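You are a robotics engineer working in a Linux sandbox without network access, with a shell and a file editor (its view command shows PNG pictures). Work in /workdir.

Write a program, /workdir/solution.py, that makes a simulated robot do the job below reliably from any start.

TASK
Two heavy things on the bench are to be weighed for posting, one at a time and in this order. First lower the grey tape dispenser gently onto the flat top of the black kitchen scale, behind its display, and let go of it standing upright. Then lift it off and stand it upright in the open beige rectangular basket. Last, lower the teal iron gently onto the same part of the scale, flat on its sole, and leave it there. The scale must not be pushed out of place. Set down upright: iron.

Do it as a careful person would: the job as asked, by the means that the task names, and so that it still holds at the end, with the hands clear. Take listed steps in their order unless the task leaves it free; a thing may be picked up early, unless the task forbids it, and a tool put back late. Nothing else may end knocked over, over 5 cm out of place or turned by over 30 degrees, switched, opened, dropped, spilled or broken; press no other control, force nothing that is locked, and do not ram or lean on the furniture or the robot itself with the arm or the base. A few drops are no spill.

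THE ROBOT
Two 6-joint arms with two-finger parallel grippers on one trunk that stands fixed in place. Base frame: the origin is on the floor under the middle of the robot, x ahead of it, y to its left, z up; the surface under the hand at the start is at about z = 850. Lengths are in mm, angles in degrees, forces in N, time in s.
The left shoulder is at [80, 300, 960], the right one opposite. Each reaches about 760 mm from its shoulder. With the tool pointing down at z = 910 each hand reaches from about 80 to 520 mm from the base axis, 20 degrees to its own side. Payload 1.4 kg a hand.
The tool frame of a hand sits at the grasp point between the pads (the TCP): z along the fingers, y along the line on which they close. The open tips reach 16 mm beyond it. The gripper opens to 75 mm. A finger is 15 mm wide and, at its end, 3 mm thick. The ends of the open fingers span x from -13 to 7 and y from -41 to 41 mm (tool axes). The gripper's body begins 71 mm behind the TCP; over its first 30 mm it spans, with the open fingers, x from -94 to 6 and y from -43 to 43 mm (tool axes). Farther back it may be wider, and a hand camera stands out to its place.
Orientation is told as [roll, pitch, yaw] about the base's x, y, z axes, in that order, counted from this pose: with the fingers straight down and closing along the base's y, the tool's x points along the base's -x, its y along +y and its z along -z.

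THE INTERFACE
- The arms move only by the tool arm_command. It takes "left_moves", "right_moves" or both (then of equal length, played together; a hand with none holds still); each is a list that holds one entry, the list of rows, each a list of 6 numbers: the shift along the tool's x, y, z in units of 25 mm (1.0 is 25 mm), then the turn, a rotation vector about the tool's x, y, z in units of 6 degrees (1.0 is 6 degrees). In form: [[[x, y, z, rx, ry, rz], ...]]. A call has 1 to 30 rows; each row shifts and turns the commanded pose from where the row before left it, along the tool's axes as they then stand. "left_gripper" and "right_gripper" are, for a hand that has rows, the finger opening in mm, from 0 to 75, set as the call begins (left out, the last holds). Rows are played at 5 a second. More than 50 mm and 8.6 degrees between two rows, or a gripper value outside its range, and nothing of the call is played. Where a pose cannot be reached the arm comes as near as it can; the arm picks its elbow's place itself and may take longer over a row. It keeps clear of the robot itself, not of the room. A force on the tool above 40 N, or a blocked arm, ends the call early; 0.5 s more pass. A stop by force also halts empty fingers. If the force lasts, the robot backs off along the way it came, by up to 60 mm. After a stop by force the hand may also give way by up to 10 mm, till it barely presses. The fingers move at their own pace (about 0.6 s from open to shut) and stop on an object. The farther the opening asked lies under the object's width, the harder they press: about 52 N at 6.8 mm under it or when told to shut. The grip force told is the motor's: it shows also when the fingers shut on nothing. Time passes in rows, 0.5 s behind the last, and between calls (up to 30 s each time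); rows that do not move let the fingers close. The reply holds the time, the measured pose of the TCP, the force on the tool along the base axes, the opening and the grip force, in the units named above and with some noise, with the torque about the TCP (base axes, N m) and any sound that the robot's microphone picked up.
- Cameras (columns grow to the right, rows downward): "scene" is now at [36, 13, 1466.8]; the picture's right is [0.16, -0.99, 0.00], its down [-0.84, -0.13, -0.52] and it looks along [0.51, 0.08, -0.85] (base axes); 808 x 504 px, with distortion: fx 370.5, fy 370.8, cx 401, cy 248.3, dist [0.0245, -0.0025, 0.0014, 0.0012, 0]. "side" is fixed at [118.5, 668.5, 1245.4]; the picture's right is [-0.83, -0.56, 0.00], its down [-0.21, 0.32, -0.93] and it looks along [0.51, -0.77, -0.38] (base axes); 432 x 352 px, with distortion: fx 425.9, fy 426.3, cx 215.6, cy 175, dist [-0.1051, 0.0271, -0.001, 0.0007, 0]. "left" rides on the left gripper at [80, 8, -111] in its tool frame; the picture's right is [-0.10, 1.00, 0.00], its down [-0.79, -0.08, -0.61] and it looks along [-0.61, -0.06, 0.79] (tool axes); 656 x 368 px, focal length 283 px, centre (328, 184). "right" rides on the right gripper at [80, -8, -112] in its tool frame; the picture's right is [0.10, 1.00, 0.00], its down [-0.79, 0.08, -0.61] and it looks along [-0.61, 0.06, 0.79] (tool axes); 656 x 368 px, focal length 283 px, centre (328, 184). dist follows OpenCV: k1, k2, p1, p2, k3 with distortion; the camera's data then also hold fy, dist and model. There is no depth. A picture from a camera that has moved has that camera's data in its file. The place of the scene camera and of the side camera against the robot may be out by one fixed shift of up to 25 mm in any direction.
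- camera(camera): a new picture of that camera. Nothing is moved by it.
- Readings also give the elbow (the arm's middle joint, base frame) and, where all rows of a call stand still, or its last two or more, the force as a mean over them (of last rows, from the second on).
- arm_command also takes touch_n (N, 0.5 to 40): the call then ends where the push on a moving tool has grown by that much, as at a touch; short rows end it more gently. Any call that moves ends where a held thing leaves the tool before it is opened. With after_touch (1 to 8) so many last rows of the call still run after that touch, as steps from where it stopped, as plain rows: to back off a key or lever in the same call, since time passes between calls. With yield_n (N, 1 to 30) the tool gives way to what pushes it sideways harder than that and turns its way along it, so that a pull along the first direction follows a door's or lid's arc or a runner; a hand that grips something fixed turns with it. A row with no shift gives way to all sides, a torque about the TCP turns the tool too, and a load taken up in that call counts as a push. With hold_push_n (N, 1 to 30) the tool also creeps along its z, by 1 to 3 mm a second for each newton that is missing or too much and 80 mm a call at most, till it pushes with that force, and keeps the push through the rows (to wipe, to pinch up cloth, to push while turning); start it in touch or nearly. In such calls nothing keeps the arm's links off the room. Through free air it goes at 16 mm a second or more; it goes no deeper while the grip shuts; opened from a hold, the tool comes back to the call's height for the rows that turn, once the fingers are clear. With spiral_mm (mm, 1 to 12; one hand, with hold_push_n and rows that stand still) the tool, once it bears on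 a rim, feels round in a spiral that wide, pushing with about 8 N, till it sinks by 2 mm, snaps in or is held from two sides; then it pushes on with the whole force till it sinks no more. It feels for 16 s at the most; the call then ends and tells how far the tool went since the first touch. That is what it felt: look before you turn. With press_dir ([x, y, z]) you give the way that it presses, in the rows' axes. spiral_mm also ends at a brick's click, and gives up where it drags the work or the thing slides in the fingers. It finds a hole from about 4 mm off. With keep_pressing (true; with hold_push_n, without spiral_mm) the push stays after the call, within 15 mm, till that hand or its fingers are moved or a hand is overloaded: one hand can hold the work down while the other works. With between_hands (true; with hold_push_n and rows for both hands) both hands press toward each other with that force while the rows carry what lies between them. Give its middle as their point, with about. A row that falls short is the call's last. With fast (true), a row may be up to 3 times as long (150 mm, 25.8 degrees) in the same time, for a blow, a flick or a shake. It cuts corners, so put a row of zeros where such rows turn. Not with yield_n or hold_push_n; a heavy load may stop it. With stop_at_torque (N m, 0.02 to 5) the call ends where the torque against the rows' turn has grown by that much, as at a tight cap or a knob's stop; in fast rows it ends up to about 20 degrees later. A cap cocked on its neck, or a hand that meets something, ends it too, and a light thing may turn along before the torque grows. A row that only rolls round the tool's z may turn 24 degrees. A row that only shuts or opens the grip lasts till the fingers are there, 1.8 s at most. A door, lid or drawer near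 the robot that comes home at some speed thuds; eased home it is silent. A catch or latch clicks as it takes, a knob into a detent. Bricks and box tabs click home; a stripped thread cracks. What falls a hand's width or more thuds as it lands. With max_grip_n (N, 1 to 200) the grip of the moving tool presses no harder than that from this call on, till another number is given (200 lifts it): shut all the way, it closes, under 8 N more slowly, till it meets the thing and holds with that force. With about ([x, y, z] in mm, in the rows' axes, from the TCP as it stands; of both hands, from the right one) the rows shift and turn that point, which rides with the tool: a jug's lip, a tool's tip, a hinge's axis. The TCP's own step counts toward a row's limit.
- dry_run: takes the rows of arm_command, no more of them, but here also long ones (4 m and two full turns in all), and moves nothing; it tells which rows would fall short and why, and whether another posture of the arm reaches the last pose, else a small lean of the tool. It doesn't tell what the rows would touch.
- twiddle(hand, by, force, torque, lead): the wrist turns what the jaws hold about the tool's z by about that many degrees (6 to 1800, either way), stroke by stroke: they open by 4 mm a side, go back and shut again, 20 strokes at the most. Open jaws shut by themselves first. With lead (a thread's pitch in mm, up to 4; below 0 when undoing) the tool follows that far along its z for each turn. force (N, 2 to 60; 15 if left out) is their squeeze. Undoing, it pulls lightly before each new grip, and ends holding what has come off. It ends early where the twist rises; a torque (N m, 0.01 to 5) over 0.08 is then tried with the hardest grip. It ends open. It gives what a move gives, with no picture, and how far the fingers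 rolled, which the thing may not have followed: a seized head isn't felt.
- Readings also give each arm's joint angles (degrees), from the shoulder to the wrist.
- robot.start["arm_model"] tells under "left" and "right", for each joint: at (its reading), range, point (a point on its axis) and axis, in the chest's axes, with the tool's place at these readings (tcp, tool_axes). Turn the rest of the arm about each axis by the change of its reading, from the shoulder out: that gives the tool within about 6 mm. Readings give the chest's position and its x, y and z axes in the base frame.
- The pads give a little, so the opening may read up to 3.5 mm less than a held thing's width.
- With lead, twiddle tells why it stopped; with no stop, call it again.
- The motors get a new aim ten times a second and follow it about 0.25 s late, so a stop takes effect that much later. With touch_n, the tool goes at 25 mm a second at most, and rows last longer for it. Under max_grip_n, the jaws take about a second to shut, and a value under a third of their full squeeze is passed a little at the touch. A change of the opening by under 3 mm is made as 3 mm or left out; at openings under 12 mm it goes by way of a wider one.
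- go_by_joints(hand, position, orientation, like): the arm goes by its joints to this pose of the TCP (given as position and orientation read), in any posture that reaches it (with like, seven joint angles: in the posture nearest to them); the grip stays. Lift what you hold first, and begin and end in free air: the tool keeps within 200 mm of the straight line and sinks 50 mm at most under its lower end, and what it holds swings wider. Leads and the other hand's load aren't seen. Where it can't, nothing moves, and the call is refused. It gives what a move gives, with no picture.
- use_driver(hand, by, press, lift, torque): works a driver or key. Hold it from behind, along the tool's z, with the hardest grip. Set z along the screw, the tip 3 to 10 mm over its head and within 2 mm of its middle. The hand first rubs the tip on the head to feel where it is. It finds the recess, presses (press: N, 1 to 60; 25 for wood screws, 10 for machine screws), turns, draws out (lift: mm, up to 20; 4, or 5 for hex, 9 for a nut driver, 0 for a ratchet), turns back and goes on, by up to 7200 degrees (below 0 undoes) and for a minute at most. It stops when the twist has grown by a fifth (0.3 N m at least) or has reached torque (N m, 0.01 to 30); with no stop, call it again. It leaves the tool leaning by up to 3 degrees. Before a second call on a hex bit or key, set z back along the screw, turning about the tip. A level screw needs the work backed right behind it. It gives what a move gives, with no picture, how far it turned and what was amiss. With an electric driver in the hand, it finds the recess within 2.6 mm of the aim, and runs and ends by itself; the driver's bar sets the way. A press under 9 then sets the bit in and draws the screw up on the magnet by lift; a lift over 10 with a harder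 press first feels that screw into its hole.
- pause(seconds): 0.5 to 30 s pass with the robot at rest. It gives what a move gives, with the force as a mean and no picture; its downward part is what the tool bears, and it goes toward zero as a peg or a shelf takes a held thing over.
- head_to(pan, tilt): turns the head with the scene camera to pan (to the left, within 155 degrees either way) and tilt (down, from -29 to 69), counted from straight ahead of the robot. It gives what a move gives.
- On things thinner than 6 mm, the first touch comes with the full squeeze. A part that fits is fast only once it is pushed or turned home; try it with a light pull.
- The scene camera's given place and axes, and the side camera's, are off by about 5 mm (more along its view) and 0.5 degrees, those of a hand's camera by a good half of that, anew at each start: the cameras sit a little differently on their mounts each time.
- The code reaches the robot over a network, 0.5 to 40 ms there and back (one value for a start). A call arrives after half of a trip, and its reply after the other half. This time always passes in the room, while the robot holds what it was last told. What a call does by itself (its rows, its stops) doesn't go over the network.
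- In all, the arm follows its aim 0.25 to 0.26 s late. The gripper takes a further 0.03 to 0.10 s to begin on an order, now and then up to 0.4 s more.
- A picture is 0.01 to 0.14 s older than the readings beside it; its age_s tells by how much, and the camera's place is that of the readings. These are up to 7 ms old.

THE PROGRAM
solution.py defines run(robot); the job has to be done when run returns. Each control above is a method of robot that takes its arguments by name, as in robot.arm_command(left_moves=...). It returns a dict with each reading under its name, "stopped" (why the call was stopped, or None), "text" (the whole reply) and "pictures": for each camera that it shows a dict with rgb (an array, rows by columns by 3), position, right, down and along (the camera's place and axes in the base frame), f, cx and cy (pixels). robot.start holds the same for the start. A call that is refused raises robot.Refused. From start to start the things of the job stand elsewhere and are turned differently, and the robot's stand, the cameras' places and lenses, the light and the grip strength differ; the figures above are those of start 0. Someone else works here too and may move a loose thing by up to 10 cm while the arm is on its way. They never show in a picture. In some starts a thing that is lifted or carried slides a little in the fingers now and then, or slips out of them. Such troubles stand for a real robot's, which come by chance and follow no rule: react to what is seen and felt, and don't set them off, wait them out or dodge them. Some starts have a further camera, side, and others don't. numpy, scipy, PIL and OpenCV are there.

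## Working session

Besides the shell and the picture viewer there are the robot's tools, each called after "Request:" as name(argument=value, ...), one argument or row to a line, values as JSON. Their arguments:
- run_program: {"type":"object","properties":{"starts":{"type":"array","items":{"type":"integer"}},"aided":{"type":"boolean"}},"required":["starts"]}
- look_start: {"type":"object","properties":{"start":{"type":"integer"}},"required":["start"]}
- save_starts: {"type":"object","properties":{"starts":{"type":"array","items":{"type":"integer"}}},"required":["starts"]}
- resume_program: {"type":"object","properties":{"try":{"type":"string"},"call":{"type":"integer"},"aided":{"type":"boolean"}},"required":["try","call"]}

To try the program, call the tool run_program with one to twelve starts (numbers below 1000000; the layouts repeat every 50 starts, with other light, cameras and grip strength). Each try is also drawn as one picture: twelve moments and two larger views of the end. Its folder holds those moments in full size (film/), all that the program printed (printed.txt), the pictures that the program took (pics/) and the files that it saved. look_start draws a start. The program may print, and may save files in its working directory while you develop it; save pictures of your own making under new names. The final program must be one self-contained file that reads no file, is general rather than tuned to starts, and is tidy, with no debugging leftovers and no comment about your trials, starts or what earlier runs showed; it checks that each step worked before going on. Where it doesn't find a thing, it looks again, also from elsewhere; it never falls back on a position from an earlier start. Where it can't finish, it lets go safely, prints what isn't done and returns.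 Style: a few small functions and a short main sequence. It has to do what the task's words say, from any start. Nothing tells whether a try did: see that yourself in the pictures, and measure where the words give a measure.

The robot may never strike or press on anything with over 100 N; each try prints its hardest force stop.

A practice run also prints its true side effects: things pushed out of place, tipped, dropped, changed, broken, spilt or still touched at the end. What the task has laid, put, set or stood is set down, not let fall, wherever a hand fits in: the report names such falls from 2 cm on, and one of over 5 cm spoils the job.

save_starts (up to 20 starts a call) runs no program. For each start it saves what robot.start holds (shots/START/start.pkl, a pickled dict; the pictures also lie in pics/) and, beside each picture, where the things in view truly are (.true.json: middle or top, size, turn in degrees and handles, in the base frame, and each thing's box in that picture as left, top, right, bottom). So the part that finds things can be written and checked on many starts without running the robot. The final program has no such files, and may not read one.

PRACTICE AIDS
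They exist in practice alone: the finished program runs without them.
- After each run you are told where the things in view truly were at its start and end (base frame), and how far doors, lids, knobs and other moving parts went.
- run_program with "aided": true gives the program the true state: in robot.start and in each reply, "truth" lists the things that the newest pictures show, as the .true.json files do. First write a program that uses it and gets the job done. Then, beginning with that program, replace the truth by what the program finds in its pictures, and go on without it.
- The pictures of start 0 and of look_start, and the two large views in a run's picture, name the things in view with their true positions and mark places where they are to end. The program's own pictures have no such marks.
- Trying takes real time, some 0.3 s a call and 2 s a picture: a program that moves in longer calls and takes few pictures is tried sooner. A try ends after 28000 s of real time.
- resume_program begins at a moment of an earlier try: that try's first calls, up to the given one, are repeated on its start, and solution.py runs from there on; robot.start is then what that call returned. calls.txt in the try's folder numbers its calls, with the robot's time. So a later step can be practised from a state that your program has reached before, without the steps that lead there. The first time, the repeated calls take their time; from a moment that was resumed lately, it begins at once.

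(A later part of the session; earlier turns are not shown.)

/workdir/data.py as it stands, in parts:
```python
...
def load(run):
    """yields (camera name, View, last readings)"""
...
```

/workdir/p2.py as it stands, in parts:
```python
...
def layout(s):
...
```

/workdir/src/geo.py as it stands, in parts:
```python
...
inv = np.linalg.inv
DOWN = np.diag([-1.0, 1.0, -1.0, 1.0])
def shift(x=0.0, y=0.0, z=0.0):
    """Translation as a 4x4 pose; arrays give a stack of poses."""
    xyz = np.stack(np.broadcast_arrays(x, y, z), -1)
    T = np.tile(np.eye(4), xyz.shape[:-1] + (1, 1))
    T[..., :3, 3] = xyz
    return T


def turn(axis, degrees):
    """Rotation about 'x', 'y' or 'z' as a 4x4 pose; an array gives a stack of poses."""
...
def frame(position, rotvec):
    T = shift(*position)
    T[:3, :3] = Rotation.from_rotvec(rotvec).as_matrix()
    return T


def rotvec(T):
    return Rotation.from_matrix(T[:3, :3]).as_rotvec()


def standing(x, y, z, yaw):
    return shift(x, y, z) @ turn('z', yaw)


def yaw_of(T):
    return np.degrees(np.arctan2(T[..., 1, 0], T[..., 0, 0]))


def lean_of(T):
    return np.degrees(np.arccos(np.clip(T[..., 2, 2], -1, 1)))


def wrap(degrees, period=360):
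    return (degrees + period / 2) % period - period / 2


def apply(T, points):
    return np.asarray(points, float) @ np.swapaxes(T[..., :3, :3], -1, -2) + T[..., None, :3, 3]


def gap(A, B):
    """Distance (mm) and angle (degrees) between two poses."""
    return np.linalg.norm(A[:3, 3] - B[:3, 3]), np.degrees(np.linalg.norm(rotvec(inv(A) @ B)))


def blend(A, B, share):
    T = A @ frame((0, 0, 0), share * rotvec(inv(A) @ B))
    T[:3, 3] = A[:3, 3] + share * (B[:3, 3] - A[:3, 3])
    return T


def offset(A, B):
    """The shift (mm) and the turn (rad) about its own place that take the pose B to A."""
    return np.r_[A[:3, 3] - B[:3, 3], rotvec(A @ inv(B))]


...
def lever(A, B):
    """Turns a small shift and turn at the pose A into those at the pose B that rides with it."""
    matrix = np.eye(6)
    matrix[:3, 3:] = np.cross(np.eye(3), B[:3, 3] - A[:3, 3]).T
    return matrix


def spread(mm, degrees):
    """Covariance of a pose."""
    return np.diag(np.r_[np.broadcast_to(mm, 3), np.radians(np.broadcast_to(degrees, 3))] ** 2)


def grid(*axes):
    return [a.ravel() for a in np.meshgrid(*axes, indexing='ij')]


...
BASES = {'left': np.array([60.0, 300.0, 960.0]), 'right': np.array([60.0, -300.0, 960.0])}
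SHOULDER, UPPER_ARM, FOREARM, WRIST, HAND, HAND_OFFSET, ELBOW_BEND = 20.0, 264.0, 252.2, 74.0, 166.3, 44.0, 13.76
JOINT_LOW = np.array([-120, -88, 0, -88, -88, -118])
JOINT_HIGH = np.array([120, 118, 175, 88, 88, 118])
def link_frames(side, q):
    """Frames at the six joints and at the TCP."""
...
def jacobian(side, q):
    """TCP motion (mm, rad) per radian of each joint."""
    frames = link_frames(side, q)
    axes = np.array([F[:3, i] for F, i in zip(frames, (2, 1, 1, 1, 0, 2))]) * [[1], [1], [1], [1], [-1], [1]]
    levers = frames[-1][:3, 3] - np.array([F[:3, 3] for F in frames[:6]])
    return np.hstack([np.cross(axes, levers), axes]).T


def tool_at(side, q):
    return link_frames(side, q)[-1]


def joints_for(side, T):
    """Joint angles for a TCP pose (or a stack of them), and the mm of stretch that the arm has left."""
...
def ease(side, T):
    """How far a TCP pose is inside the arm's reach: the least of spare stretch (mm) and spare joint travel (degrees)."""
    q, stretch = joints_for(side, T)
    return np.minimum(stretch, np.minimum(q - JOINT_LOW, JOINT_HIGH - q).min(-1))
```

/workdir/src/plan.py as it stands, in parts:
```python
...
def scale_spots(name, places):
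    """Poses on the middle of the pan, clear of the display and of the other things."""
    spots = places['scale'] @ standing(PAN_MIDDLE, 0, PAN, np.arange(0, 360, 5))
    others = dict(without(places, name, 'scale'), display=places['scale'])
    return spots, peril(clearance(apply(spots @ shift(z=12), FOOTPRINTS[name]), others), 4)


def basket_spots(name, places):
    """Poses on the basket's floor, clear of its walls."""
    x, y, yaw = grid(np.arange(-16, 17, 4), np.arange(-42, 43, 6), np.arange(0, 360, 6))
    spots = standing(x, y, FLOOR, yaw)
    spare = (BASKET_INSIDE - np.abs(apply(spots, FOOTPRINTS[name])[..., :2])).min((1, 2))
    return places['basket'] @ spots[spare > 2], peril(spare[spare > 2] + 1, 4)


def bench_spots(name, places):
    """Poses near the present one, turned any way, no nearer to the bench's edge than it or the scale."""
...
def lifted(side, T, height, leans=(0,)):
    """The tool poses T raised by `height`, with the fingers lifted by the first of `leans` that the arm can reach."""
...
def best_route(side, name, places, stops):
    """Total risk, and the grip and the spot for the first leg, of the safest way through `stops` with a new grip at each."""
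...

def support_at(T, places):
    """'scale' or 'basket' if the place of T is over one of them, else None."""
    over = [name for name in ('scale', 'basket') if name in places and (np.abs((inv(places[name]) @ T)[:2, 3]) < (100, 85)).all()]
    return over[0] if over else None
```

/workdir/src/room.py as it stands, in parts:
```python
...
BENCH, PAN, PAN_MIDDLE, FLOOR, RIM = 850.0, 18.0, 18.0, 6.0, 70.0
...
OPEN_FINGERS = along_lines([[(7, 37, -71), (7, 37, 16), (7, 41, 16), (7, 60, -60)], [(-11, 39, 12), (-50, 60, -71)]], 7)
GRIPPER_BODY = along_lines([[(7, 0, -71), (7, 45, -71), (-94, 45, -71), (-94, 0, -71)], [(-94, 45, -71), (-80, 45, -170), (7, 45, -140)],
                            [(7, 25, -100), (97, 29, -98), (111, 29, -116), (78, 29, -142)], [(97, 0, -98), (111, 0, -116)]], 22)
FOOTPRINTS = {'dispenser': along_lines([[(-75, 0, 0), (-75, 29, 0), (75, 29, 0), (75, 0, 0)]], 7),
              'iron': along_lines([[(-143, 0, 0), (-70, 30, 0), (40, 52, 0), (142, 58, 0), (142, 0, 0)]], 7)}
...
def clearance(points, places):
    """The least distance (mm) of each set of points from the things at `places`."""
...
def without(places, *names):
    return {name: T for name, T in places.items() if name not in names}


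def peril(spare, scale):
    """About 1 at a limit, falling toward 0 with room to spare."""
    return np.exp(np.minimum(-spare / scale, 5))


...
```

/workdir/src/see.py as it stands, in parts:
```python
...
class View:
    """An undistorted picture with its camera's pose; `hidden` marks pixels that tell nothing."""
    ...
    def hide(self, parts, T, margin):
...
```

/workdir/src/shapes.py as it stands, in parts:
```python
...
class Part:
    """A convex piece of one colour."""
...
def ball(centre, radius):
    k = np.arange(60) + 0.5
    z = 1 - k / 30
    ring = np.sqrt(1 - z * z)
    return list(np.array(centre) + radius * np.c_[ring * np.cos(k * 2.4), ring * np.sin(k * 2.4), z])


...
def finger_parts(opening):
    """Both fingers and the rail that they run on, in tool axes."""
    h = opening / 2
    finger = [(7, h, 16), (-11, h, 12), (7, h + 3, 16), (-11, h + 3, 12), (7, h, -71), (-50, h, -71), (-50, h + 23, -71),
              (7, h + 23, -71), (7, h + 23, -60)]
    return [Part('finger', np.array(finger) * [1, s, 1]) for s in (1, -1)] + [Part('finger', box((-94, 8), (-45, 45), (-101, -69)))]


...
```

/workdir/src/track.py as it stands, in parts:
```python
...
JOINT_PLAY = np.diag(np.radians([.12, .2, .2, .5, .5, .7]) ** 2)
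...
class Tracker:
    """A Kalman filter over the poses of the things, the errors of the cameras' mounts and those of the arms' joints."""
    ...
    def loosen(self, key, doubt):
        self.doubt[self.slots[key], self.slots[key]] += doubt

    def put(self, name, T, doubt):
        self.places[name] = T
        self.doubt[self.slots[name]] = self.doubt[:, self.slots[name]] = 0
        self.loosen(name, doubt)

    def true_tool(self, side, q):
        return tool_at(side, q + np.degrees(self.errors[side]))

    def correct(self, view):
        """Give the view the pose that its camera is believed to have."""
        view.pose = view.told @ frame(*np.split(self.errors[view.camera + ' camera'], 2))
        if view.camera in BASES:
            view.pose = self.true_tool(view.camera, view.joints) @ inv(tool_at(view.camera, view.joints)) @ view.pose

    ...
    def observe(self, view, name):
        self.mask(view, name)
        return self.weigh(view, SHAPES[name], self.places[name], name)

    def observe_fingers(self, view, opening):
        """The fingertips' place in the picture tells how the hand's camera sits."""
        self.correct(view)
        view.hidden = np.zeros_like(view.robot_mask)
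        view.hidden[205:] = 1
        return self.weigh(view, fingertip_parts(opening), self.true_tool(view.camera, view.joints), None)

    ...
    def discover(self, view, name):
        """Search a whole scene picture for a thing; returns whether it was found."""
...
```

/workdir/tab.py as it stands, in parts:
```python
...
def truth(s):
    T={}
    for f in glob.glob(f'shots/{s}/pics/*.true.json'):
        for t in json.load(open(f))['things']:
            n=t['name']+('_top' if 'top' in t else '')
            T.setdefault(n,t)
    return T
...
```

```bash
cd /workdir/src; cat > arm.py <<'E'
from track import *
# ---------------------------------------------------------------- moving an arm

STIFFNESS = np.array([80, 80, 80, 10, 10, 10]) * 1000.0
FRICTION = np.array([.2, .45, .4, .4, .4, .3])
WEIGHTS = {'dispenser': (6.1, (0, 0, 22)), 'iron': (12.6, (15, 0, 50))}
NO_LOAD = np.zeros(4)


class Trouble(Exception):
    """A step did not work; the message says how."""


def tool_reading(reply, side):
    angles = Rotation.from_euler('xyz', reply[side + '_orientation'], degrees=True)
    return frame(reply[side + '_position'], angles.as_rotvec()) @ DOWN


def paced(poses, step):
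    """The poses for each row of each call that goes through `poses`, starting and ending softly, by about `step` mm a row."""
    gaps = np.array([gap(A, B) for A, B in zip(poses, poses[1:])])
    marks = np.r_[0, np.cumsum((gaps / (step, 1 + step / 7)).max(1) + 1e-6)]
    calls = int(marks[-1] / 22) + 1
    shares = (1 - np.cos(np.linspace(0, np.pi, int(1.3 * marks[-1] / calls) + 3)[1:])) / 2
    indices = np.interp((np.arange(calls)[:, None] + shares) * marks[-1] / calls, marks, np.arange(len(poses))) - 1e-9
    return [[blend(poses[int(i)], poses[int(i) + 1], i % 1) for i in call] for call in indices]


class Arm:
    """An arm with soft joints. Its rows lead the wanted pose by what load and friction will take away."""

    def __init__(self, robot, side, tracker):
        self.robot, self.side, self.tracker = robot, side, tracker
        self.read(robot.start)
        self.aim = tool_at(side, self.joints)
        self.mount = inv(self.aim) @ View(robot.start['pictures'][side]).told
        self.load = NO_LOAD

    def read(self, reply):
        self.joints = joints_for(self.side, tool_reading(reply, self.side))[0]
        self.opening = reply[self.side + '_width']
        short = any('reach' in key for key in reply)
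        if reply['stopped'] or short:
            self.aim = tool_at(self.side, self.joints)
            raise Trouble(reply['stopped'] or 'the arm fell short')

    @property
    def pose(self):
        """Where the tool is believed to be."""
        return self.tracker.true_tool(self.side, self.joints)

    def sag(self, q, load):
        """Degrees that each joint gives under a load: a weight (N) and its moment arm times that weight (tool axes)."""
        moment = np.cross(tool_at(self.side, q)[:3, :3] @ load[1:], (0, 0, 1))
        return np.degrees(jacobian(self.side, q).T @ np.r_[0, 0, load[0], moment] / STIFFNESS)

    def command(self, aims, **options):
        rows = []
        for aim in aims:
            origin, pieces = self.aim, int(max(np.array(gap(self.aim, aim)) / (49, 8.4))) + 1
            for piece in range(1, pieces + 1):
                step = inv(self.aim) @ blend(origin, aim, piece / pieces)
                rows.append(np.r_[step[:3, 3] / 25, np.degrees(rotvec(step)) / 6].tolist())
                self.aim = self.aim @ step
        for first in range(0, len(rows), 30):
            self.read(self.robot.arm_command(**{self.side + '_moves': [rows[first:first + 30]]}, **options))

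    def follow(self, poses, load):
        """One row for each wanted pose, while the load changes over to `load`."""
        last = self.joints
        lead = joints_for(self.side, self.aim)[0] - last - self.sag(last, self.load)
        aims = []
        for share, T in zip(np.arange(1, len(poses) + 1) / len(poses), poses):
            q = joints_for(self.side, T)[0] - np.degrees(self.tracker.errors[self.side])
            lead = np.clip(lead + 2 * (q - last), np.minimum(lead, -FRICTION), np.maximum(lead, FRICTION))
            aim, last = q + lead + self.sag(q, self.load + share * (load - self.load)), q
            aims.append(tool_at(self.side, np.clip(aim, np.maximum(JOINT_LOW, [-999, -999, ELBOW_BEND + 6, -999, -999, -999]), JOINT_HIGH)))
        self.load = load
        self.command(aims)

    def move(self, *poses, step):
        for call in paced([self.pose, *poses], step):
            self.follow(call, self.load)

    def reach(self, *poses, step):
        """Move, and make up for what the arm falls behind."""
        self.move(*poses, step=step)
        for _ in range(2):
            if max(np.array(gap(self.pose, poses[-1])) / (1.5, 1)) > 1:
                self.move(poses[-1], step=step)

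    def bear(self, load):
        """Take up a load, or hand it over to a support, without moving."""
        self.follow([self.pose] * 3, load)

    def relax(self):
        """Stop pushing on whatever the tool touches."""
        self.load = NO_LOAD
        self.command([blend(self.aim, tool_at(self.side, self.joints), share) for share in (.3, .7, 1)])

    def fingers(self, opening):
        self.command([self.aim] * 3, **{self.side + '_gripper': opening})

    def travel(self, T):
        """Take the empty hand to T by its joints, in an arc over the things on the bench."""
        begin, end = joints_for(self.side, self.pose)[0], joints_for(self.side, T)[0]
        shares = np.linspace(0, 1, 13)[1:, None]
        ways = [np.array([tool_at(self.side, q) for q in begin + shares * (end - begin) - np.sin(np.pi * shares).clip(0) ** .7 * [0, lift, 0, 0, 0, 0]])
                for lift in (0, 8, 16, 24, 32)]
        room = [min(45, clearance(apply(way[:-1], HAND_POINTS), self.tracker.places).min()) for way in ways]
        self.move(*ways[int(np.argmax(room))], step=40)

    def look(self):
        """A picture from the hand's camera, with the fingers masked."""
        view = View(self.robot.camera(camera=self.side)['pictures'][self.side])
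        self.joints = view.joints = joints_for(self.side, view.told @ inv(self.mount))[0]
        view.camera = self.side
        view.hide(finger_parts(self.opening), view.told @ inv(self.mount), 8)
        view.robot_mask = view.hidden.copy()
        self.tracker.loosen(self.side, JOINT_PLAY)
        return view

    def parts(self):
        """The arm's shape in the base frame."""
        frames = link_frames(self.side, self.joints)
        links = [ball(A[:3, 3], 55) + ball(B[:3, 3], 48) for A, B in zip(frames[1:4], frames[2:5])]
        hand = np.vstack([apply(self.pose, GRIPPER_BODY), ball(frames[4][:3, 3], 45)])
        return [Part('', points) for points in links + [hand] + [apply(self.pose, part.points) for part in finger_parts(self.opening)]]
E
python3 - <<'E'
import re
p='/workdir/src/room.py'; s=open(p).read()
s=s.replace("FOOTPRINTS = {","HAND_POINTS = np.vstack([OPEN_FINGERS, GRIPPER_BODY])\nFOOTPRINTS = {",1)
open(p,'w').write(s)
p='/workdir/src/track.py'; s=open(p).read()
s=s.replace('''    def correct(self, view):''','''    def hold(self, name, side, q, grip):
        """Let a thing ride with the tool, which holds it at about the pose `grip` in the thing's frame."""
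        tool = self.true_tool(side, q)
        ride = lever(tool, tool @ inv(grip))
        self.put(name, tool @ inv(grip), ride @ spread(3.5, 3) @ ride.T)
        tie = np.eye(len(self.doubt))
        tie[self.slots[name], self.slots[side]] = ride @ jacobian(side, q)
        self.doubt = tie @ self.doubt @ tie.T

    def correct(self, view):''',1)
open(p,'w').write(s)
E
cd /workdir; python3 - <<'E'
import pickle,glob
for run in ['runs/013_start13','runs/013_start8']:
    log=pickle.load(open(run+'/log.pkl','rb'))
    for r in log:
        if r.get('stopped'): print(r['stopped'], [k for k in r if k not in log[2]]); 
r=[r for r in log if 'truth' in r][-1]
for t in r['truth']: print(t)
E
cat runs/014_start62/out.txt | head -40; cat runs/008_start3/out.txt | head -50
```

```text
{'name': 'tape dispenser', 'centre': [437.0, 240.0, 886.0], 'size': [150.0, 58.0, 72.0], 'yaw': 131.0, 'tilt': 0, 'foot_top_z': [850.0, 922.0]}
{'name': 'kitchen scale pan', 'top': [478.0, 0.0, 868.0], 'size': [146.0, 140.0], 'yaw': -90.0}
{'name': 'scrap basket', 'top': [710.0, 120.0, 856.0], 'size': [188.0, 158.0], 'yaw': 113.0}
{'name': 'iron', 'centre': [542.0, -292.0, 926.0], 'size': [280.0, 115.0, 151.0], 'yaw': 146.0, 'tilt': 0, 'foot_top_z': [850.0, 1001.0], 'handles': [[534.0, -286.0, 979.0]]}
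{'name': 'felt square', 'centre': [442.0, 442.0, 851.0], 'corners': [[328.0, 360.0, 851.0], [524.0, 333.0, 852.0], [550.0, 528.0, 851.0], [353.0, 555.0, 851.0]], 'top_z': 852.0, 'own_corners': [[353.0, 555.0, 851.0], [328.0, 360.0, 851.0], [524.0, 333.0, 852.0], [550.0, 528.0, 851.0]], 'lies_open': 1.0}
{'name': 'kitchen scale', 'centre': [460.0, 0.0, 859.0], 'size': [170.0, 220.0, 18.0], 'yaw': -90.0, 'tilt': 0, 'foot_top_z': [850.0, 868.0]}
{'name': 'foil board', 'centre': [170.0, -650.0, 852.0], 'size': [90.0, 100.0, 4.0], 'yaw': -180.0, 'tilt': 0, 'foot_top_z': [850.0, 854.0]}
{'name': 'embossing mill crank', 'centre': [50.0, -733.0, 1001.0], 'handles': [[50.0, -707.0, 1025.0]], 'moves': 'turns', 'axis': [0.0, -1.0, 0.0], 'pivot': [50.0, -756.0, 965.0], 'now': 0.0, 'shut_open': [0.0, 1080.0]}
{'name': 'scrap basket', 'centre': [710.0, 120.0, 885.0], 'size': [200.0, 170.0, 70.0], 'yaw': 113.0, 'tilt': 0, 'foot_top_z': [850.0, 920.0]}
{'name': 'kitchen scale tare button', 'centre': [374.0, -55.0, 869.0], 'handles': [[374.0, -55.0, 871.0]], 'moves': 'slides', 'axis': [0.0, 0.0, -1.0], 'now': -0.0, 'shut_open': [0.0, 2.0]}
{'name': 'tailors chalk drawer', 'centre': [536.0, 47.0, 688.0], 'handles': [[296.0, 47.0, 706.0]], 'moves': 'slides', 'axis': [-1.0, 0.0, 0.0], 'now': 0.0, 'shut_open': [0.0, 382.0]}
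{'name': 'linen square', 'centre': [715.0, 436.0, 851.0], 'corners': [[606.0, 533.0, 852.0], [615.0, 338.0, 851.0], [812.0, 346.0, 853.0], [803.0, 540.0, 853.0]], 'top_z': 853.0, 'own_corners': [[606.0, 533.0, 852.0], [615.0, 338.0, 851.0], [812.0, 346.0, 853.0], [803.0, 540.0, 853.0]], 'lies_open': 1.0}
{'name': 'embossing mill bed', 'centre': [150.0, -850.0, 885.0], 'moves': 'slides', 'axis': [-1.0, 0.0, 0.0], 'now': 0.0, 'shut_open': [0.0, 200.0]}
{'name': 'iron heat dial', 'centre': [530.0, -284.0, 929.0], 'handles': [[530.0, -284.0, 930.0]], 'moves': 'turns', 'axis': [0.0, 0.0, -1.0], 'pivot': [530.0, -284.0, 924.0], 'now': 0.0, 'shut_open': [0.0, 270.0]}
{'name': 'embossing mill pattern roll', 'centre': [50.0, -850.0, 916.0], 'moves': 'turns', 'axis': [0.0, 1.0, 0.0], 'pivot': [50.0, -850.0, 916.0], 'now': 0.0, 'shut_open': [0.0, 360.0]}
away     1.0 err [-1.9 -0.8  2.1] w 75.0 0.0 | [613, -395, 926] 92 0 850  
goto     3.5 [ 250.   520.2 1079.4] err [ 0.   0.2 -0.6] [ 0.3  0.  -0.4] F [-1.0, -2.5, -2.6] w 75.1 0.1 | [462, -304, 926] -140 0 850  
goto     7.1 [ 249.5 -520.2 1079.5] err [-0.5 -0.2 -0.5] [-0.2 -0.1 -0. ] F [-3.2, 3.6, -4.3] w 75.1 0.0 | [481, -285, 926] -144 0 850  
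goto     9.6 [ 400.6 -330.8 1119.2] err [ 0.6 -0.8 -0.8] [ 0.1  0.3 -0.3] F [3.6, -2.4, 4.3] w 75.1 0.0 | [481, -285, 926] -144 0 850  
        10.9 [ 436.6 -330.1 1118.1] err [-3.4 -0.1 -1.9] [0.1 0.4 0.1] F [-3.5, 0.1, -3.0] w 75.1 0.0 | [481, -285, 926] -144 0 850  
        12.2 [ 402.4 -329.4 1121.1] err [2.4 0.6 1.1] [-0.1 -0.4 -0.2] F [4.4, 0.1, 4.6] w 75.1 0.1 | [481, -285, 926] -144 0 850  
        13.6 [ 402.3 -290.  1119.4] err [ 2.3  0.  -0.6] [0.1 0.1 0.1] F [2.5, -0.6, 0.5] w 75.1 0.0 | [481, -285, 926] -144 0 850  
        14.9 [ 401.1 -329.8 1119.6] err [ 1.1  0.2 -0.4] [-0.2 -0.1 -0.4] F [-2.0, 1.4, -2.3] w 75.1 0.1 | [481, -285, 926] -144 0 850  
        16.2 [ 400.3 -329.7 1158.9] err [ 0.3  0.3 -1.1] [-0.2 -0.1 -0.4] F [-2.3, 1.1, -4.4] w 75.1 0.0 | [481, -285, 926] -144 0 850  
        17.5 [ 401.5 -330.4 1119. ] err [ 1.5 -0.4 -1. ] [-0.1  0.6 -0.4] F [4.0, -0.6, 2.7] w 75.1 0.1 | [481, -285, 926] -144 0 850  
        18.6 [ 400.4 -330.5 1113.9] err [ 0.4 -0.5 -1.1] [-0.1  0.7 -0.4] F [2.2, 0.9, 2.7] w 75.1 0.0 | [481, -285, 926] -144 0 850  
        19.7 [ 400.8 -330.1 1108.9] err [ 0.8 -0.1 -1.1] [-0.1  0.7 -0.3] F [2.1, -0.2, 2.9] w 75.1 0.1 | [481, -285, 926] -144 0 850  
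        20.9 [ 400.8 -330.5 1111.2] err [ 0.8 -0.5 -3.8] [-0.1  0.5 -0.4] F [-1.2, 0.8, -2.3] w 75.1 0.2 | [481, -285, 926] -144 0 850  
        22.0 [ 399.7 -330.1 1116.9] err [-0.3 -0.1 -3.1] [-0.1  0.2 -0.3] F [-0.9, 0.9, -2.6] w 75.1 0.0 | [481, -285, 926] -144 0 850  
        23.1 [ 398.7 -330.4 1124.9] err [-1.3 -0.4 -0.1] [-0.2 -0.2 -0.4] F [-3.7, 1.1, -3.1] w 75.1 0.2 | [481, -285, 926] -144 0 850  
        24.6 [ 399.4 -329.7 1120.3] err [-0.6  0.3  0.3] [-0.   0.3  0.3] F [1.4, -1.3, 3.2] w 75.1 0.1 | [481, -285, 926] -144 0 850  
        26.3 [ 399.4 -329.4 1120. ] err [-0.6  0.6  0. ] [-0.  -0.5 -0.3] F [-1.9, 1.2, -3.1] w 75.1 0.1 | [481, -285, 926] -144 0 850  
        28.0 [ 400.7 -330.2 1118.3] err [ 0.7 -0.2 -1.7] [-0.4  0.5  0.3] F [1.9, 0.6, 2.6] w 75.1 0.0 | [481, -285, 926] -144 0 850  
        29.6 [ 401.2 -330.1 1119.1] err [ 1.2 -0.1 -0.9] [ 0.4  0.2 -0.3] F [2.1, -1.0, 2.8] w 75.1 0.0 | [481, -285, 926] -144 0 850  
(np.float64(16.34314575050762), np.float64(25.275238856936944), -110, np.int64(20), np.int64(20), np.int64(180))
goto    30.5 [ 430.3 -285.  1055.6] err [-0.7  0.6 -2.9] [0.6 0.2 0.2] F [-4.6, -1.8, -4.8] w 75.1 0.0 | [481, -285, 926] -144 0 850  
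   fit 0.29 0.34 [ 0.4 -1.4 -3.5] [-1.   0.7  3.2]
        34.4 [ 451.3 -288.8 1024.3] err [-1.  -0.7  4.3] [-0.2 -0.5 -0.2] F [-1.4, -0.6, 1.1] w 75.1 0.1 | [481, -285, 926] -144 0 850  
   fit 0.28 0.41 [ -3.2 -12.1  -0. ] [-2.6 -1.3 -0.6]
        36.2 [ 468.5 -294.6  980.3] err [-0.5  2.2  4.8] [ 0.6 -0.5  0.4] F [-3.7, 0.3, -0.1] w 75.1 0.1 | [481, -285, 926] -144 0 850  
settle  36.9 [ 468.5 -296.7  975.5] err [-0.5  0.1  0. ] [ 0.1  0.1 -0. ] F [0.3, 0.8, 1.3] w 75.1 0.1 | [481, -285, 926] -144 0 850  
settle  37.6 [ 468.5 -296.7  975.5] err [-0.5  0.1  0. ] [ 0.1  0.1 -0. ] F [0.3, -0.1, 1.9] w 75.1 0.0 | [481, -285, 926] -144 0 850  
   fit 0.18 0.28 [-16.3  -6.8  -1. ] [ 0.5  3.  -1.2]
shut    39.6 [ 470.1 -297.   975.2] err [ 1.1 -0.2 -0.3] [-0.1 -0.4 -0. ] F [1.4, 1.0, 1.9] w 29.2 57.2 | [481, -285, 926] -144 0 850  
   held 0.36 [  0.   -0.2 128.9] [ 0.  -2.8  0.9] lean 1.3
w3      41.1 [ 470.2 -296.5  975.7] err [1.2 0.3 0.2] [-0.3 -0.5 -0. ] F [-0.8, -0.6, -2.3] w 29.2 57.2 | [481, -285, 926] -144 0 850  
w6      42.4 [ 470.6 -297.1  976.4] err [ 1.6 -0.3  0.9] [-0.3 -0.6 -0. ] F [-1.4, -0.5, -6.2] w 29.2 57.2 | [481, -285, 926] -144 0 850  
w9      43.8 [ 470.8 -297.5  976.9] err [ 1.8 -0.7  1.4] [-0.4 -0.7 -0.2] F [-2.8, -0.7, -8.8] w 29.2 56.6 | [481, -285, 926] -144 0 850  
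w11     44.9 [ 470.7 -297.9  977.1] err [ 1.7 -1.1  1.6] [-0.4 -0.7 -0.2] F [-3.6, -0.6, -10.5] w 29.2 56.6 | [481, -285, 926] -144 0 850  
w12     46.0 [ 470.7 -297.6  977.3] err [ 1.7 -0.8  1.8] [-0.5 -0.7 -0.1] F [-2.3, 0.1, -10.6] w 29.2 57.0 | [481, -285, 926] -144 0 850  
w13     47.1 [ 470.9 -297.8  977.6] err [ 1.9 -1.   2.1] [-0.5 -0.7  0. ] F [-0.4, -0.2, -10.7] w 29.2 56.8 | [481, -285, 926] -143 0 850  
lift    49.0 [ 469.1 -299.6 1011.4] err [-1.  -2.6 -3.8] [-1.1  0.3 -0. ] F [-4.5, -0.8, -15.3] w 29.2 57.7 | [478, -288, 959] -144 1 881  
   held 0.45 [  1.4   0.  128.4] [ 0.2 -1.  -0.3] lean 1.6
settle  49.9 [ 468.5 -298.4 1016. ] err [-1.6 -1.4  0.8] [-0.9  0.3  0.1] F [2.5, 0.8, -10.9] w 29.2 56.6 | [478, -288, 964] -144 1 886  
settle  50.6 [ 468.8 -299.3 1015.7] err [-1.3 -2.3  0.5] [-0.8  0.3 -0.1] F [-2.3, -0.2, -12.8] w 29.2 57.3 | [478, -287, 964] -144 1 886  
over    55.2 [ 478.9  -54.4 1024.1] err [ 1.4 -3.   2.7] [ 0.4 -0.7 -0.6] F [-6.4, -5.4, -16.3] w 29.2 57.0 | [480, -39, 970] -111 0 894  
   held 0.24 [  1.7  -0.  130.3] [0.4 2.3 0.6] lean 1.7
settle  56.1 [ 478.9  -53.8 1022. ] err [ 1.4 -2.4  0.6] [-0.3  0.1 -0.3] F [-5.8, -4.1, -15.9] w 29.2 57.2 | [480, -40, 968] -111 1 889  
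settle  56.8 [ 478.1  -50.6 1022. ] err [0.6 0.8 0.6] [-0.   0.1  0.1] F [-3.0, -2.4, -14.9] w 29.2 57.1 | [478, -36, 968] -110 1 889  
down    58.1 [ 478.8  -49.9 1020.7] err [1.3 1.5 3.3] [0.  0.  0.1] F [3.3, 2.2, -9.2] w 29.2 57.0 | [480, -35, 966] -110 1 888  
down    59.3 [ 479.1  -49.7 1015.3] err [1.6 1.7 1.9] [-0.1  0.2  0.1] F [1.9, 0.8, -8.6] w 29.2 57.2 | [479, -35, 961] -110 1 882  
down    60.4 [ 479.   -49.1 1009.4] err [1.5 2.3 0. ] [-0.2  0.4  0.1] F [3.4, 2.6, -9.1] w 29.4 57.5 | [481, -35, 951] -110 2 873  
down    61.5 [ 479.8  -48.6 1004.6] err [ 2.3  2.8 -0.8] [-0.2  0.4  0.1] F [4.3, 1.9, -8.8] w 29.4 57.4 | [481, -35, 946] -110 2 868  
down    62.6 [ 480.   -48.3 1003.4] err [2.5 3.1 2. ] [-0.3  0.1  0.1] F [6.1, 4.9, -6.8] w 29.4 57.1 | [482, -34, 945] -110 1 867  
down    63.7 [ 480.4  -48.  1002.9] err [2.9 3.4 5.5] [-0.2 -0.4  0.1] F [5.8, 5.2, -5.1] w 29.4 56.9 | [482, -34, 944] -110 1 868  
down    64.8 [ 481.8  -47.9 1002.3] err [4.3 3.5 8.9] [-0.1 -1.1 -0. ] F [6.3, 4.5, -3.4] w 29.4 57.5 | [484, -33, 944] -111 0 868  
```

```bash
cd /workdir/src; python3 - <<'E'
p='/workdir/src/plan.py'; s=open(p).read()
s=s.replace('''def support_at(''','''def standoff(side, T, back, places):
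    """A pose about `back` mm behind T, looking at it, that the arm reaches with room to spare."""
    lean, swing, nearer = grid(np.arange(-32, 41, 8), [0, -15, 15, -30, 30] if back > 100 else [0], [0, .15, .3])
    poses = shift(*T[:3, 3]) @ turn('z', swing) @ shift(*-T[:3, 3]) @ T @ turn('y', -lean) @ shift(z=back * (nearer - 1))
    points = apply(poses, HAND_POINTS)
    room = np.minimum(clearance(points, places), points[..., 2].min(-1) - BENCH)
    return poses[np.argmin(peril(ease(side, poses), 3) + peril(room, 9) + (abs(lean) + 2 * abs(swing)) / 250 + nearer / 2)]


def carry_way(side, name, grip, begin, end, places):
    """Tool poses that take a thing from over `begin` to over `end`: upright, and no higher than what it has to pass."""
    share, heights = np.linspace(0, 1, 13), np.arange(BENCH + 16, BENCH + 200, 4)
    points = np.vstack([FOOTPRINTS[name], apply(grip, HAND_POINTS)])
    swing, ways = wrap(yaw_of(end) - yaw_of(begin)), []
    for swing, bow in zip(*grid([swing, swing - np.copysign(360, swing)], [0, -40])):
        x, y = (begin[:2, 3] + share[:, None] * (end[:2, 3] - begin[:2, 3])).T
        level = standing(x + bow * np.sin(np.pi * share), y, 0, yaw_of(begin) + share * swing)
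        room = clearance(apply(shift(z=heights)[:, None] @ level, points), places)
        free = (room > 14) & (heights[:, None] > end[2, 3] + 14 + (RIM - FLOOR) * (support_at(end, places) == 'basket') * (share == 1))
        free[:, 0] = heights > begin[2, 3] + 14
        z = np.maximum.accumulate(ndimage.maximum_filter1d(heights[free.argmax(0)], 3))
        way = lifted(side, shift(z=z) @ level @ grip, 0, range(0, 15, 2))
        ways.append((peril(ease(side, way), 3).mean() + z.mean() / 100 + (abs(swing) + abs(bow)) / 1000, way))
    return min(ways, key=lambda found: found[0])[1]


def support_at(''',1)
open(p,'w').write(s)
E
cat > job.py <<'E'
from arm import *
# ---------------------------------------------------------------- the job

PARKING = {side: standing(250, 520 * sign, 1080, 50 * sign) @ turn('y', -20) @ DOWN for side, sign in (('left', 1), ('right', -1))}
HEAD_POSES = ((-5, 50), (15, 42), (-28, 55))


def park(arm):
    """Rise straight out from between the things, and go aside."""
    x, y, z = arm.pose[:3, 3]
    if z < 1050:
        arm.move(*(lifted(arm.side, arm.pose, height - z, range(0, 41, 5)) for height in (max(z, 1000), 1050)), step=20)
    arm.travel(PARKING[arm.side])


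def scene_view(arms):
    arm = arms['left']
    view = View(arm.robot.camera(camera='scene')['pictures']['scene'])
    view.camera = 'scene'
    arm.tracker.correct(view)
    view.hide([part for arm in arms.values() for part in arm.parts()], np.eye(4), 5)
    view.robot_mask = view.hidden.copy()
    return view


def survey(arms, names):
    """Find the things anew with the head's camera."""
    robot, tracker = arms['left'].robot, arms['left'].tracker
    for pan, tilt in HEAD_POSES:
        robot.head_to(pan=pan, tilt=tilt)
        view = scene_view(arms)
        names = [name for name in names if not tracker.discover(view, name)]
        note('survey', tracker)  # DEBUG
        if not names:
            return
    raise Trouble(f'the {names[0]} was not found')


def examine(arm, name):
    """Look with the empty hand; the things around the named one show how the hand truly stands."""
    view, tracker = arm.look(), arm.tracker
    tracker.observe_fingers(view, arm.opening)
    for other in without(tracker.places, name):
        tracker.observe(view, other)
    matched = tracker.observe(view, name)
    note('examine ' + name, tracker, arm, view)  # DEBUG
    if not matched:
        raise Trouble(f'the {name} is not where it was')


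def check_hold(arm, name, grip):
    """Look at the held thing; returns how it now sits in the hand."""
    view, tracker = arm.look(), arm.tracker
    if arm.opening < 10:
        raise Trouble(f'the {name} is not in the hand')
    tracker.hold(name, arm.side, arm.joints, grip)
    matched = tracker.observe(view, name)
    debug = tracker.debug  # DEBUG
    for other in without(tracker.places, name):
        tracker.observe(view, other)
    tracker.debug = debug  # DEBUG
    note('held ' + name, tracker, arm, view, grip)  # DEBUG
    return inv(tracker.places[name]) @ arm.pose


def take(arm, name, grip):
    """Close in on a thing, looking twice, and grip it; returns how it sits in the hand."""
    places = arm.tracker.places
    arm.travel(standoff(arm.side, places[name] @ grip, 130, places))
    examine(arm, name)
    arm.move(standoff(arm.side, places[name] @ grip, 60, places), step=20)
    examine(arm, name)
    arm.reach(places[name] @ grip @ shift(z=-25), places[name] @ grip, step=10)
    grip = inv(places[name]) @ arm.pose
    arm.fingers(0)
    return check_hold(arm, name, grip)


def set_down(arm, T):
    """Lower the tool toward the pose T till the support stops it, and hand the weight over."""
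    arm.reach(shift(z=9) @ T, step=10)
    for depth in range(5, 30, 6):
        arm.move(shift(z=-depth) @ T, step=3)
        if arm.pose[2, 3] > T[2, 3] - depth + 3:
            break
    note('touch', arm.tracker, arm, goal=T)  # DEBUG
    arm.relax()
    note('relax', arm.tracker, arm, goal=T)  # DEBUG


def let_go(arm, name):
    places = arm.tracker.places
    arm.fingers(75)
    arm.tracker.put(name, standing(*places[name][:2, 3], arm.tracker.level(*places[name][:2, 3]), yaw_of(places[name])), spread((5, 5, .5), (.3, .3, 3)))
    T = arm.pose
    arm.move(shift(z=6) @ T @ shift(z=-20), shift(z=15) @ standoff(arm.side, T, 60, places), standoff(arm.side, T, 130, places), step=15)


def move_thing(arm, name, grip, support, spot):
    places = arm.tracker.places
    relative = inv(places[support]) @ spot if support else spot
    grip = take(arm, name, grip)
    way = carry_way(arm.side, name, grip, places[name], places[support] @ relative if support else spot, without(places, name))
    weight, centre = WEIGHTS[name]
    arm.bear(weight * np.r_[1, apply(inv(grip), [centre])[0]])
    arm.move(way[0], step=12)
    grip = check_hold(arm, name, grip)
    way = carry_way(arm.side, name, grip, shift(z=-14) @ places[name], places[support] @ relative if support else spot, without(places, name))
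    arm.reach(*way, step=25)
    note('over', arm.tracker, arm, goal=way[-1])  # DEBUG
    grip = check_hold(arm, name, grip)
    T = (places[support] @ relative if support else spot) @ grip
    if support == 'basket':
        arm.reach(lifted(arm.side, T, RIM - FLOOR + 10, range(0, 15, 2)), step=8)
        grip = check_hold(arm, name, grip)
        T = places[support] @ relative @ grip
        arm.move(lifted(arm.side, T, RIM - FLOOR - 20, range(0, 15, 2)), step=6)
        note('in', arm.tracker, arm, goal=shift(z=RIM - FLOOR - 20) @ T)  # DEBUG
    set_down(arm, T)
    grip = check_hold(arm, name, grip)
    let_go(arm, name)
    examine(arm, name)


def bring(arms, name, supports):
    tracker = arms['left'].tracker
    places = tracker.places
    arm = arms['left' if name == 'dispenser' else 'right']
    stops = [(support, *SPOTS[support](name, places)) for support in supports]
    risk, grip, spot = best_route(arm.side, name, places, stops)
    if risk > 1.2 and not support_at(places[name], places):
        other = best_route(arm.side, name, places, [(None, *bench_spots(name, places))] + stops)
        if other[0] < risk - .3:
            move_thing(arm, name, other[1], None, other[2])
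            return bring(arms, name, supports)
    if supports[0] == 'basket':
        for back in (200, 130):
            arm.travel(standoff(arm.side, shift(z=20) @ spot @ grip, back, places))
            examine(arm, 'basket')
        stops = [(support, *SPOTS[support](name, places)) for support in supports]
        risk, grip, spot = best_route(arm.side, name, places, stops)
    print('PLAN', name, supports, round(risk, 2), grip[:3, 3], round(180 - lean_of(grip)), 'spot', (inv(places[supports[0]]) @ spot)[:2, 3], round(yaw_of(inv(places[supports[0]]) @ spot)))  # DEBUG
    move_thing(arm, name, grip, supports[0], spot)
    return arm


SPOTS = {'scale': scale_spots, 'basket': basket_spots}


def run(robot):
    tracker = Tracker()
    arms = {side: Arm(robot, side, tracker) for side in BASES}
    for arm in arms.values():
        park(arm)
    survey(arms, ['scale', 'basket', 'iron', 'dispenser'])
    tracker.loosen('basket', spread((9, 9, 0), (0, 0, 4)))
    for name, supports in (('dispenser', ['scale', 'basket']), ('dispenser', ['basket']), ('iron', ['scale'])):
        for attempt in range(3):
            arm = arms['left' if name == 'dispenser' else 'right']
            try:
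                bring(arms, name, supports)
                break
            except Trouble as trouble:
                print('TROUBLE', trouble)
                arm.relax()
                arm.fingers(75)
                arm.move(shift(z=10) @ arm.pose @ shift(z=-40), step=15)
                park(arm)
                survey(arms, [name])
        if len(supports) == 1:
            park(arm)
E
cat > wrap.py <<'E'


# ---- development wrapper
import sys, pickle, traceback
np.set_printoptions(precision=1, suppress=True, linewidth=220)
_NM = {'scale': 'kitchen scale', 'iron': 'iron', 'dispenser': 'tape dispenser', 'basket': 'scrap basket'}
class _Spy:
    def __init__(s, robot):
        s.robot = robot; s.start = robot.start; s.Refused = robot.Refused; s.log = []; s.truth = {}; s.t = 0; s.keep(robot.start)
    def keep(s, r):
        s.log.append(r); s.t = r.get('t', s.t); s.truth.update({t['name']: t for t in r.get('truth', []) if 'centre' in t})
        odd = [(k, v) for k, v in r.items() if 'sound' in k or 'hear' in k or 'reach' in k or 'micro' in k]
        if r.get('stopped') or odd: print('   !!', s.t, r.get('stopped'), odd)
        return r
    def __getattr__(s, name):
        def call(**kw):
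            r = getattr(s.robot, name)(**kw); r['call'] = (name, kw); return s.keep(r)
        return call
def _true(name):
    t = _spy.truth.get(_NM[name])
    return t and standing(t['centre'][0], t['centre'][1], t['foot_top_z'][0], t['yaw'] + 90 * (name == 'scale'))
def note(label, tracker, arm=None, view=None, grip=None, goal=None):
    o = f'{len(_spy.log) - 1:3d} {_spy.t:5.1f} {label:18s}'
    _spy.log[-1].setdefault('notes', []).append((label, {k: v.copy() for k, v in tracker.places.items()}, view and view.pose, arm and arm.pose))
    if view is not None: d = tracker.debug; o += f' m{d[1]:.2f} n{d[2]:3d} x{d[4]:4.1f} d{d[3][:3]}'
    if grip is not None:
        g = inv(tracker.places[label.split()[1]]) @ arm.pose; o += f' w{arm.opening:.0f} grip{g[:3, 3]} rot{np.degrees(rotvec(g @ inv(grip)))}'
    if goal is not None: e = offset(arm.pose, goal); o += f' off{e[:3]} {np.degrees(e[3:])}'
    for n in (tracker.places if view is not None or arm is None else []):
        T = _true(n)
        if T is not None and (n in label or arm is None or n in ('scale', 'basket')):
            o += f' |{n[:2]}{(tracker.places[n] - T)[:3, 3].round().astype(int)}{wrap(yaw_of(tracker.places[n]) - yaw_of(T), 180):.0f}'
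            if n in label: o += f' z{T[2, 3]:.0f} t{_spy.truth[_NM[n]]["tilt"]}'
    print(o)
_run = run
def run(robot):
    global _spy
    sys.stdout = open('out.txt', 'w', buffering=1); _spy = _Spy(robot)
    try: _run(_spy)
    except Exception: traceback.print_exc(file=sys.stdout)
    finally: print('END', _spy.t); pickle.dump(_spy.log, open('log.pkl', 'wb'))
E
cat > ../mk.sh <<'E'
cd /workdir/src
cat geo.py shapes.py room.py plan.py see.py track.py arm.py job.py | sed -E 's/^from (geo|shapes|room|plan|see|track|arm) import \*$/\n/' > /workdir/tmp/all.py
if [ "$1" = final ]; then grep -v '# DEBUG$' /workdir/tmp/all.py > /workdir/solution.py; else cat /workdir/tmp/all.py wrap.py $1 > /workdir/solution.py; fi
E
cd /workdir; sh mk.sh; cat > b2.py <<'E'
import sys,time; sys.path.insert(0,'src')
from p2 import *
for s in range(20):
    P=layout(s); h='left'; n='dispenser'; o=f'{s:2d}'
    st=[('scale',*scale_spots(n,P)),('basket',*basket_spots(n,P))]
    def leg(h,n,stops):
        a=best_route(h,n,P,stops); t0=time.time(); w=carry_way(h,n,a[1],P[n],a[2],without(P,n)); t=time.time()-t0
        B=w@inv(a[1]); o=f' | z{B[0,2,3]-850:.0f},{B[:,2,3].mean()-850:.0f},{B[-1,2,3]-850:.0f} lean{lean_of(B).max():.0f} e{ease(h,w).min():.0f} sw{wrap(np.diff(yaw_of(B))).sum():.0f} {t:.2f}s'
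        for b in (130,60):
            S=standoff(h,P[n]@a[1],b,P); D=inv(P[n]@a[1])@S; o+=f' so{np.linalg.norm(D[:3,3]):.0f}/{gap(D,np.eye(4))[1]:.0f}/{clearance(apply(S,HAND_POINTS),P):.0f}'
        P[n]=a[2]; return o
    o+=leg(h,n,st); o+=leg(h,n,st[1:]); o+=leg('right','iron',[('scale',*scale_spots('iron',P))]); print(o)
E
python3 b2.py
```

```text
 0 | z36,36,36 lean0 e23 sw29 0.25s so130/15/34 so60/0/8 | z36,68,94 lean6 e7 sw70 0.29s so130/0/29 so60/0/8 | z36,36,36 lean0 e14 sw22 0.17s so130/0/100 so60/0/27
 1 | z36,36,36 lean0 e31 sw-91 0.27s so130/0/34 so60/0/8 | z36,65,99 lean8 e9 sw49 0.29s so130/0/100 so60/32/24 | z36,36,36 lean0 e22 sw112 0.19s so130/8/43 so60/0/21
 2 | z36,36,36 lean0 e9 sw126 0.26s so130/24/100 so60/8/8 | z36,64,94 lean6 e12 sw88 0.27s so130/15/30 so60/0/8 | z36,36,36 lean0 e19 sw124 0.19s so130/0/43 so60/16/21
 3 | z36,43,36 lean14 e-11 sw171 0.24s so130/32/100 so60/8/8 | z36,67,88 lean0 e15 sw92 0.27s so130/15/30 so60/8/8 | z36,36,36 lean0 e12 sw45 0.18s so130/8/100 so60/0/20
 4 | z36,36,36 lean0 e30 sw-123 0.24s so130/0/46 so60/0/8 | z36,64,88 lean0 e33 sw83 0.23s so130/0/100 so60/32/24 | z36,36,36 lean0 e12 sw30 0.16s so130/15/100 so60/0/21
 5 | z36,36,36 lean0 e32 sw16 0.22s so130/0/34 so60/0/8 | z36,68,90 lean2 e10 sw82 0.25s so130/0/29 so60/0/8 | z36,36,36 lean0 e15 sw94 0.16s so130/0/100 so60/0/21
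 6 | z36,36,36 lean0 e35 sw-36 0.23s so130/0/46 so60/0/8 | z36,61,96 lean6 e9 sw41 0.23s so130/0/100 so60/32/24 | z36,36,36 lean0 e36 sw78 0.17s so130/0/47 so60/0/21
 7 | z36,36,36 lean0 e9 sw79 0.23s so130/24/100 so60/8/8 | z36,65,96 lean6 e7 sw121 0.23s so130/15/100 so60/16/14 | z36,36,36 lean0 e15 sw0 0.16s so91/16/39 so60/0/29
 8 | z36,36,36 lean0 e35 sw-32 0.21s so130/0/46 so60/0/8 | z36,61,99 lean8 e9 sw19 0.26s so130/0/100 so60/32/24 | z36,36,36 lean0 e17 sw119 0.15s so130/8/100 so60/0/17
 9 | z36,36,36 lean0 e27 sw27 0.25s so130/15/34 so60/0/8 | z36,64,92 lean4 e10 sw66 0.27s so130/0/40 so60/0/8 | z36,36,36 lean0 e15 sw38 0.21s so130/19/100 so60/0/29
10 | z36,36,36 lean0 e19 sw-92 0.28s so130/0/29 so60/0/8 | z36,72,94 lean6 e9 sw58 0.28s so130/0/29 so60/0/8 | z36,36,36 lean0 e18 sw113 0.19s so130/8/100 so60/0/24
11 | z37,36,36 lean2 e6 sw67 0.25s so130/24/100 so60/16/8 | z36,68,88 lean0 e19 sw100 0.29s so130/15/30 so60/0/8 | z36,36,36 lean0 e14 sw21 0.17s so110/0/100 so60/8/29
12 | z36,36,36 lean0 e13 sw-23 0.26s so130/0/33 so60/0/8 | z36,64,98 lean14 e-70 sw-7 0.29s so130/0/33 so60/0/8 | z36,36,36 lean0 e23 sw3 0.19s so130/0/100 so60/0/35
13 | z36,36,36 lean0 e22 sw-121 0.24s so130/15/34 so60/0/8 | z36,71,94 lean6 e7 sw50 0.29s so130/0/29 so60/0/8 | z36,36,36 lean0 e6 sw117 0.20s so130/8/42 so60/0/20
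14 | z36,36,36 lean0 e19 sw-64 0.26s so130/0/34 so60/0/8 | z36,68,92 lean4 e12 sw60 0.28s so130/0/40 so60/0/8 | z36,36,36 lean0 e22 sw34 0.19s so110/0/100 so60/0/26
15 | z43,42,46 lean14 e-38 sw-102 0.24s so130/32/100 so60/24/8 | z36,76,88 lean0 e29 sw-19 0.27s so130/0/100 so60/16/14 | z36,36,36 lean0 e23 sw109 0.20s so130/0/100 so60/0/21
16 | z36,36,36 lean0 e16 sw-90 0.27s so130/0/34 so60/0/8 | z36,62,105 lean12 e6 sw51 0.29s so130/0/100 so60/24/19 | z36,36,36 lean0 e24 sw43 0.19s so130/0/43 so60/8/17
17 | z36,36,36 lean0 e16 sw-63 0.27s so130/0/34 so60/0/8 | z36,68,88 lean0 e18 sw62 0.29s so130/0/100 so60/24/19 | z36,36,36 lean0 e24 sw93 0.18s so130/0/100 so60/0/21
18 | z36,36,36 lean0 e21 sw-126 0.26s so130/15/34 so60/0/8 | z36,61,96 lean6 e6 sw33 0.29s so130/0/100 so60/32/24 | z36,36,36 lean0 e14 sw83 0.20s so130/8/100 so60/0/20
19 | z36,36,36 lean0 e31 sw-15 0.25s so130/0/34 so60/0/8 | z36,68,94 lean6 e8 sw68 0.28s so130/0/29 so60/0/8 | z36,36,36 lean0 e23 sw104 0.18s so130/0/46 so60/8/21
```

Request:
run_program(
  starts=[10],
  aided=true,
)

```text
start 10: the program ran to its end; ended at 264 s after 157 calls; force stops 0; side effects: none; picture: runs/017_start10/film.png
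truly, at the start (base frame, mm): tape dispenser middle [424.0, 66.0, 886.0], turned -148.0 degrees; kitchen scale pan top [528.0, -150.0, 868.0], turned -90.0 degrees; scrap basket top [685.0, 78.0, 856.0], turned -2.0 degrees; iron middle [450.0, -429.0, 926.0], turned 152.0 degrees; felt square middle [492.0, 288.0, 851.0], its own corners [[400.0, 398.0, 851.0], [381.0, 202.0, 851.0], [578.0, 182.0, 852.0], [598.0, 378.0, 851.0]], 100% lying open; kitchen scale tare button middle [424.0, -205.0, 869.0], slid to -0.0 (shut 0.0, open 2.0); iron heat dial middle [437.0, -422.0, 929.0], turned to 0.0 degrees (shut 0.0, open 270.0); kitchen scale middle [510.0, -150.0, 859.0], turned -90.0 degrees; tailors chalk drawer middle [586.0, -103.0, 688.0], slid to 0.0 (shut 0.0, open 382.0); drum carder crank middle [596.0, 570.0, 996.0], turned to 0.0 degrees (shut 0.0, open 360.0); scrap basket middle [685.0, 78.0, 885.0], turned -2.0 degrees; linen square middle [765.0, 286.0, 851.0], its own corners [[656.0, 383.0, 852.0], [665.0, 188.0, 851.0], [862.0, 196.0, 853.0], [853.0, 390.0, 853.0]], 100% lying open; drum carder drum middle [700.0, 570.0, 960.0], turned to 0.0 degrees (shut 0.0, open 360.0); big beads drawer middle [586.0, -103.0, 510.0], slid to 0.0 (shut 0.0, open 382.0)
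truly, at the end (base frame, mm): tape dispenser middle [672.0, 83.0, 892.0], turned 176.0 degrees; kitchen scale pan top [528.0, -150.0, 868.0], turned -90.0 degrees; iron middle [524.0, -156.0, 944.0], turned -96.0 degrees; foil board middle [220.0, -800.0, 852.0], turned -180.0 degrees; drum carder crank middle [596.0, 570.0, 996.0], turned to 0.0 degrees (shut 0.0, open 360.0); embossing mill crank middle [100.0, -883.0, 1001.0], turned to 0.0 degrees (shut 0.0, open 1080.0); kitchen scale tare button middle [424.0, -205.0, 869.0], slid to -0.0 (shut 0.0, open 2.0); felt square middle [492.0, 288.0, 851.0], its own corners [[400.0, 398.0, 851.0], [381.0, 202.0, 851.0], [578.0, 182.0, 852.0], [598.0, 378.0, 851.0]], 100% lying open
truly, parts that move: kitchen scale tare button slides from 0 (shut) to 2 (open) mm: -0 at the start, -0 to -0 on the way, -0 at the end; iron heat dial turns from 0 (shut) to 270 (open) degrees: 0 at the start, 0 to 0 on the way, 0 at the end; tailors chalk drawer slides from 0 (shut) to 382 (open) mm: 0 at the start, 0 to 0 on the way, 0 at the end; drum carder crank turns from 0 (shut) to 360 (open) degrees: 0 at the start, 0 to 0 on the way, 0 at the end; drum carder drum turns from 0 (shut) to 360 (open) degrees: 0 at the start, 0 to 0 on the way, 0 at the end; big beads drawer slides from 0 (shut) to 382 (open) mm: 0 at the start, 0 to 0 on the way, 0 at the end; embossing mill crank turns from 0 (shut) to 1080 (open) degrees: 0 at the start, 0 to 0 on the way, 0 at the end
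```

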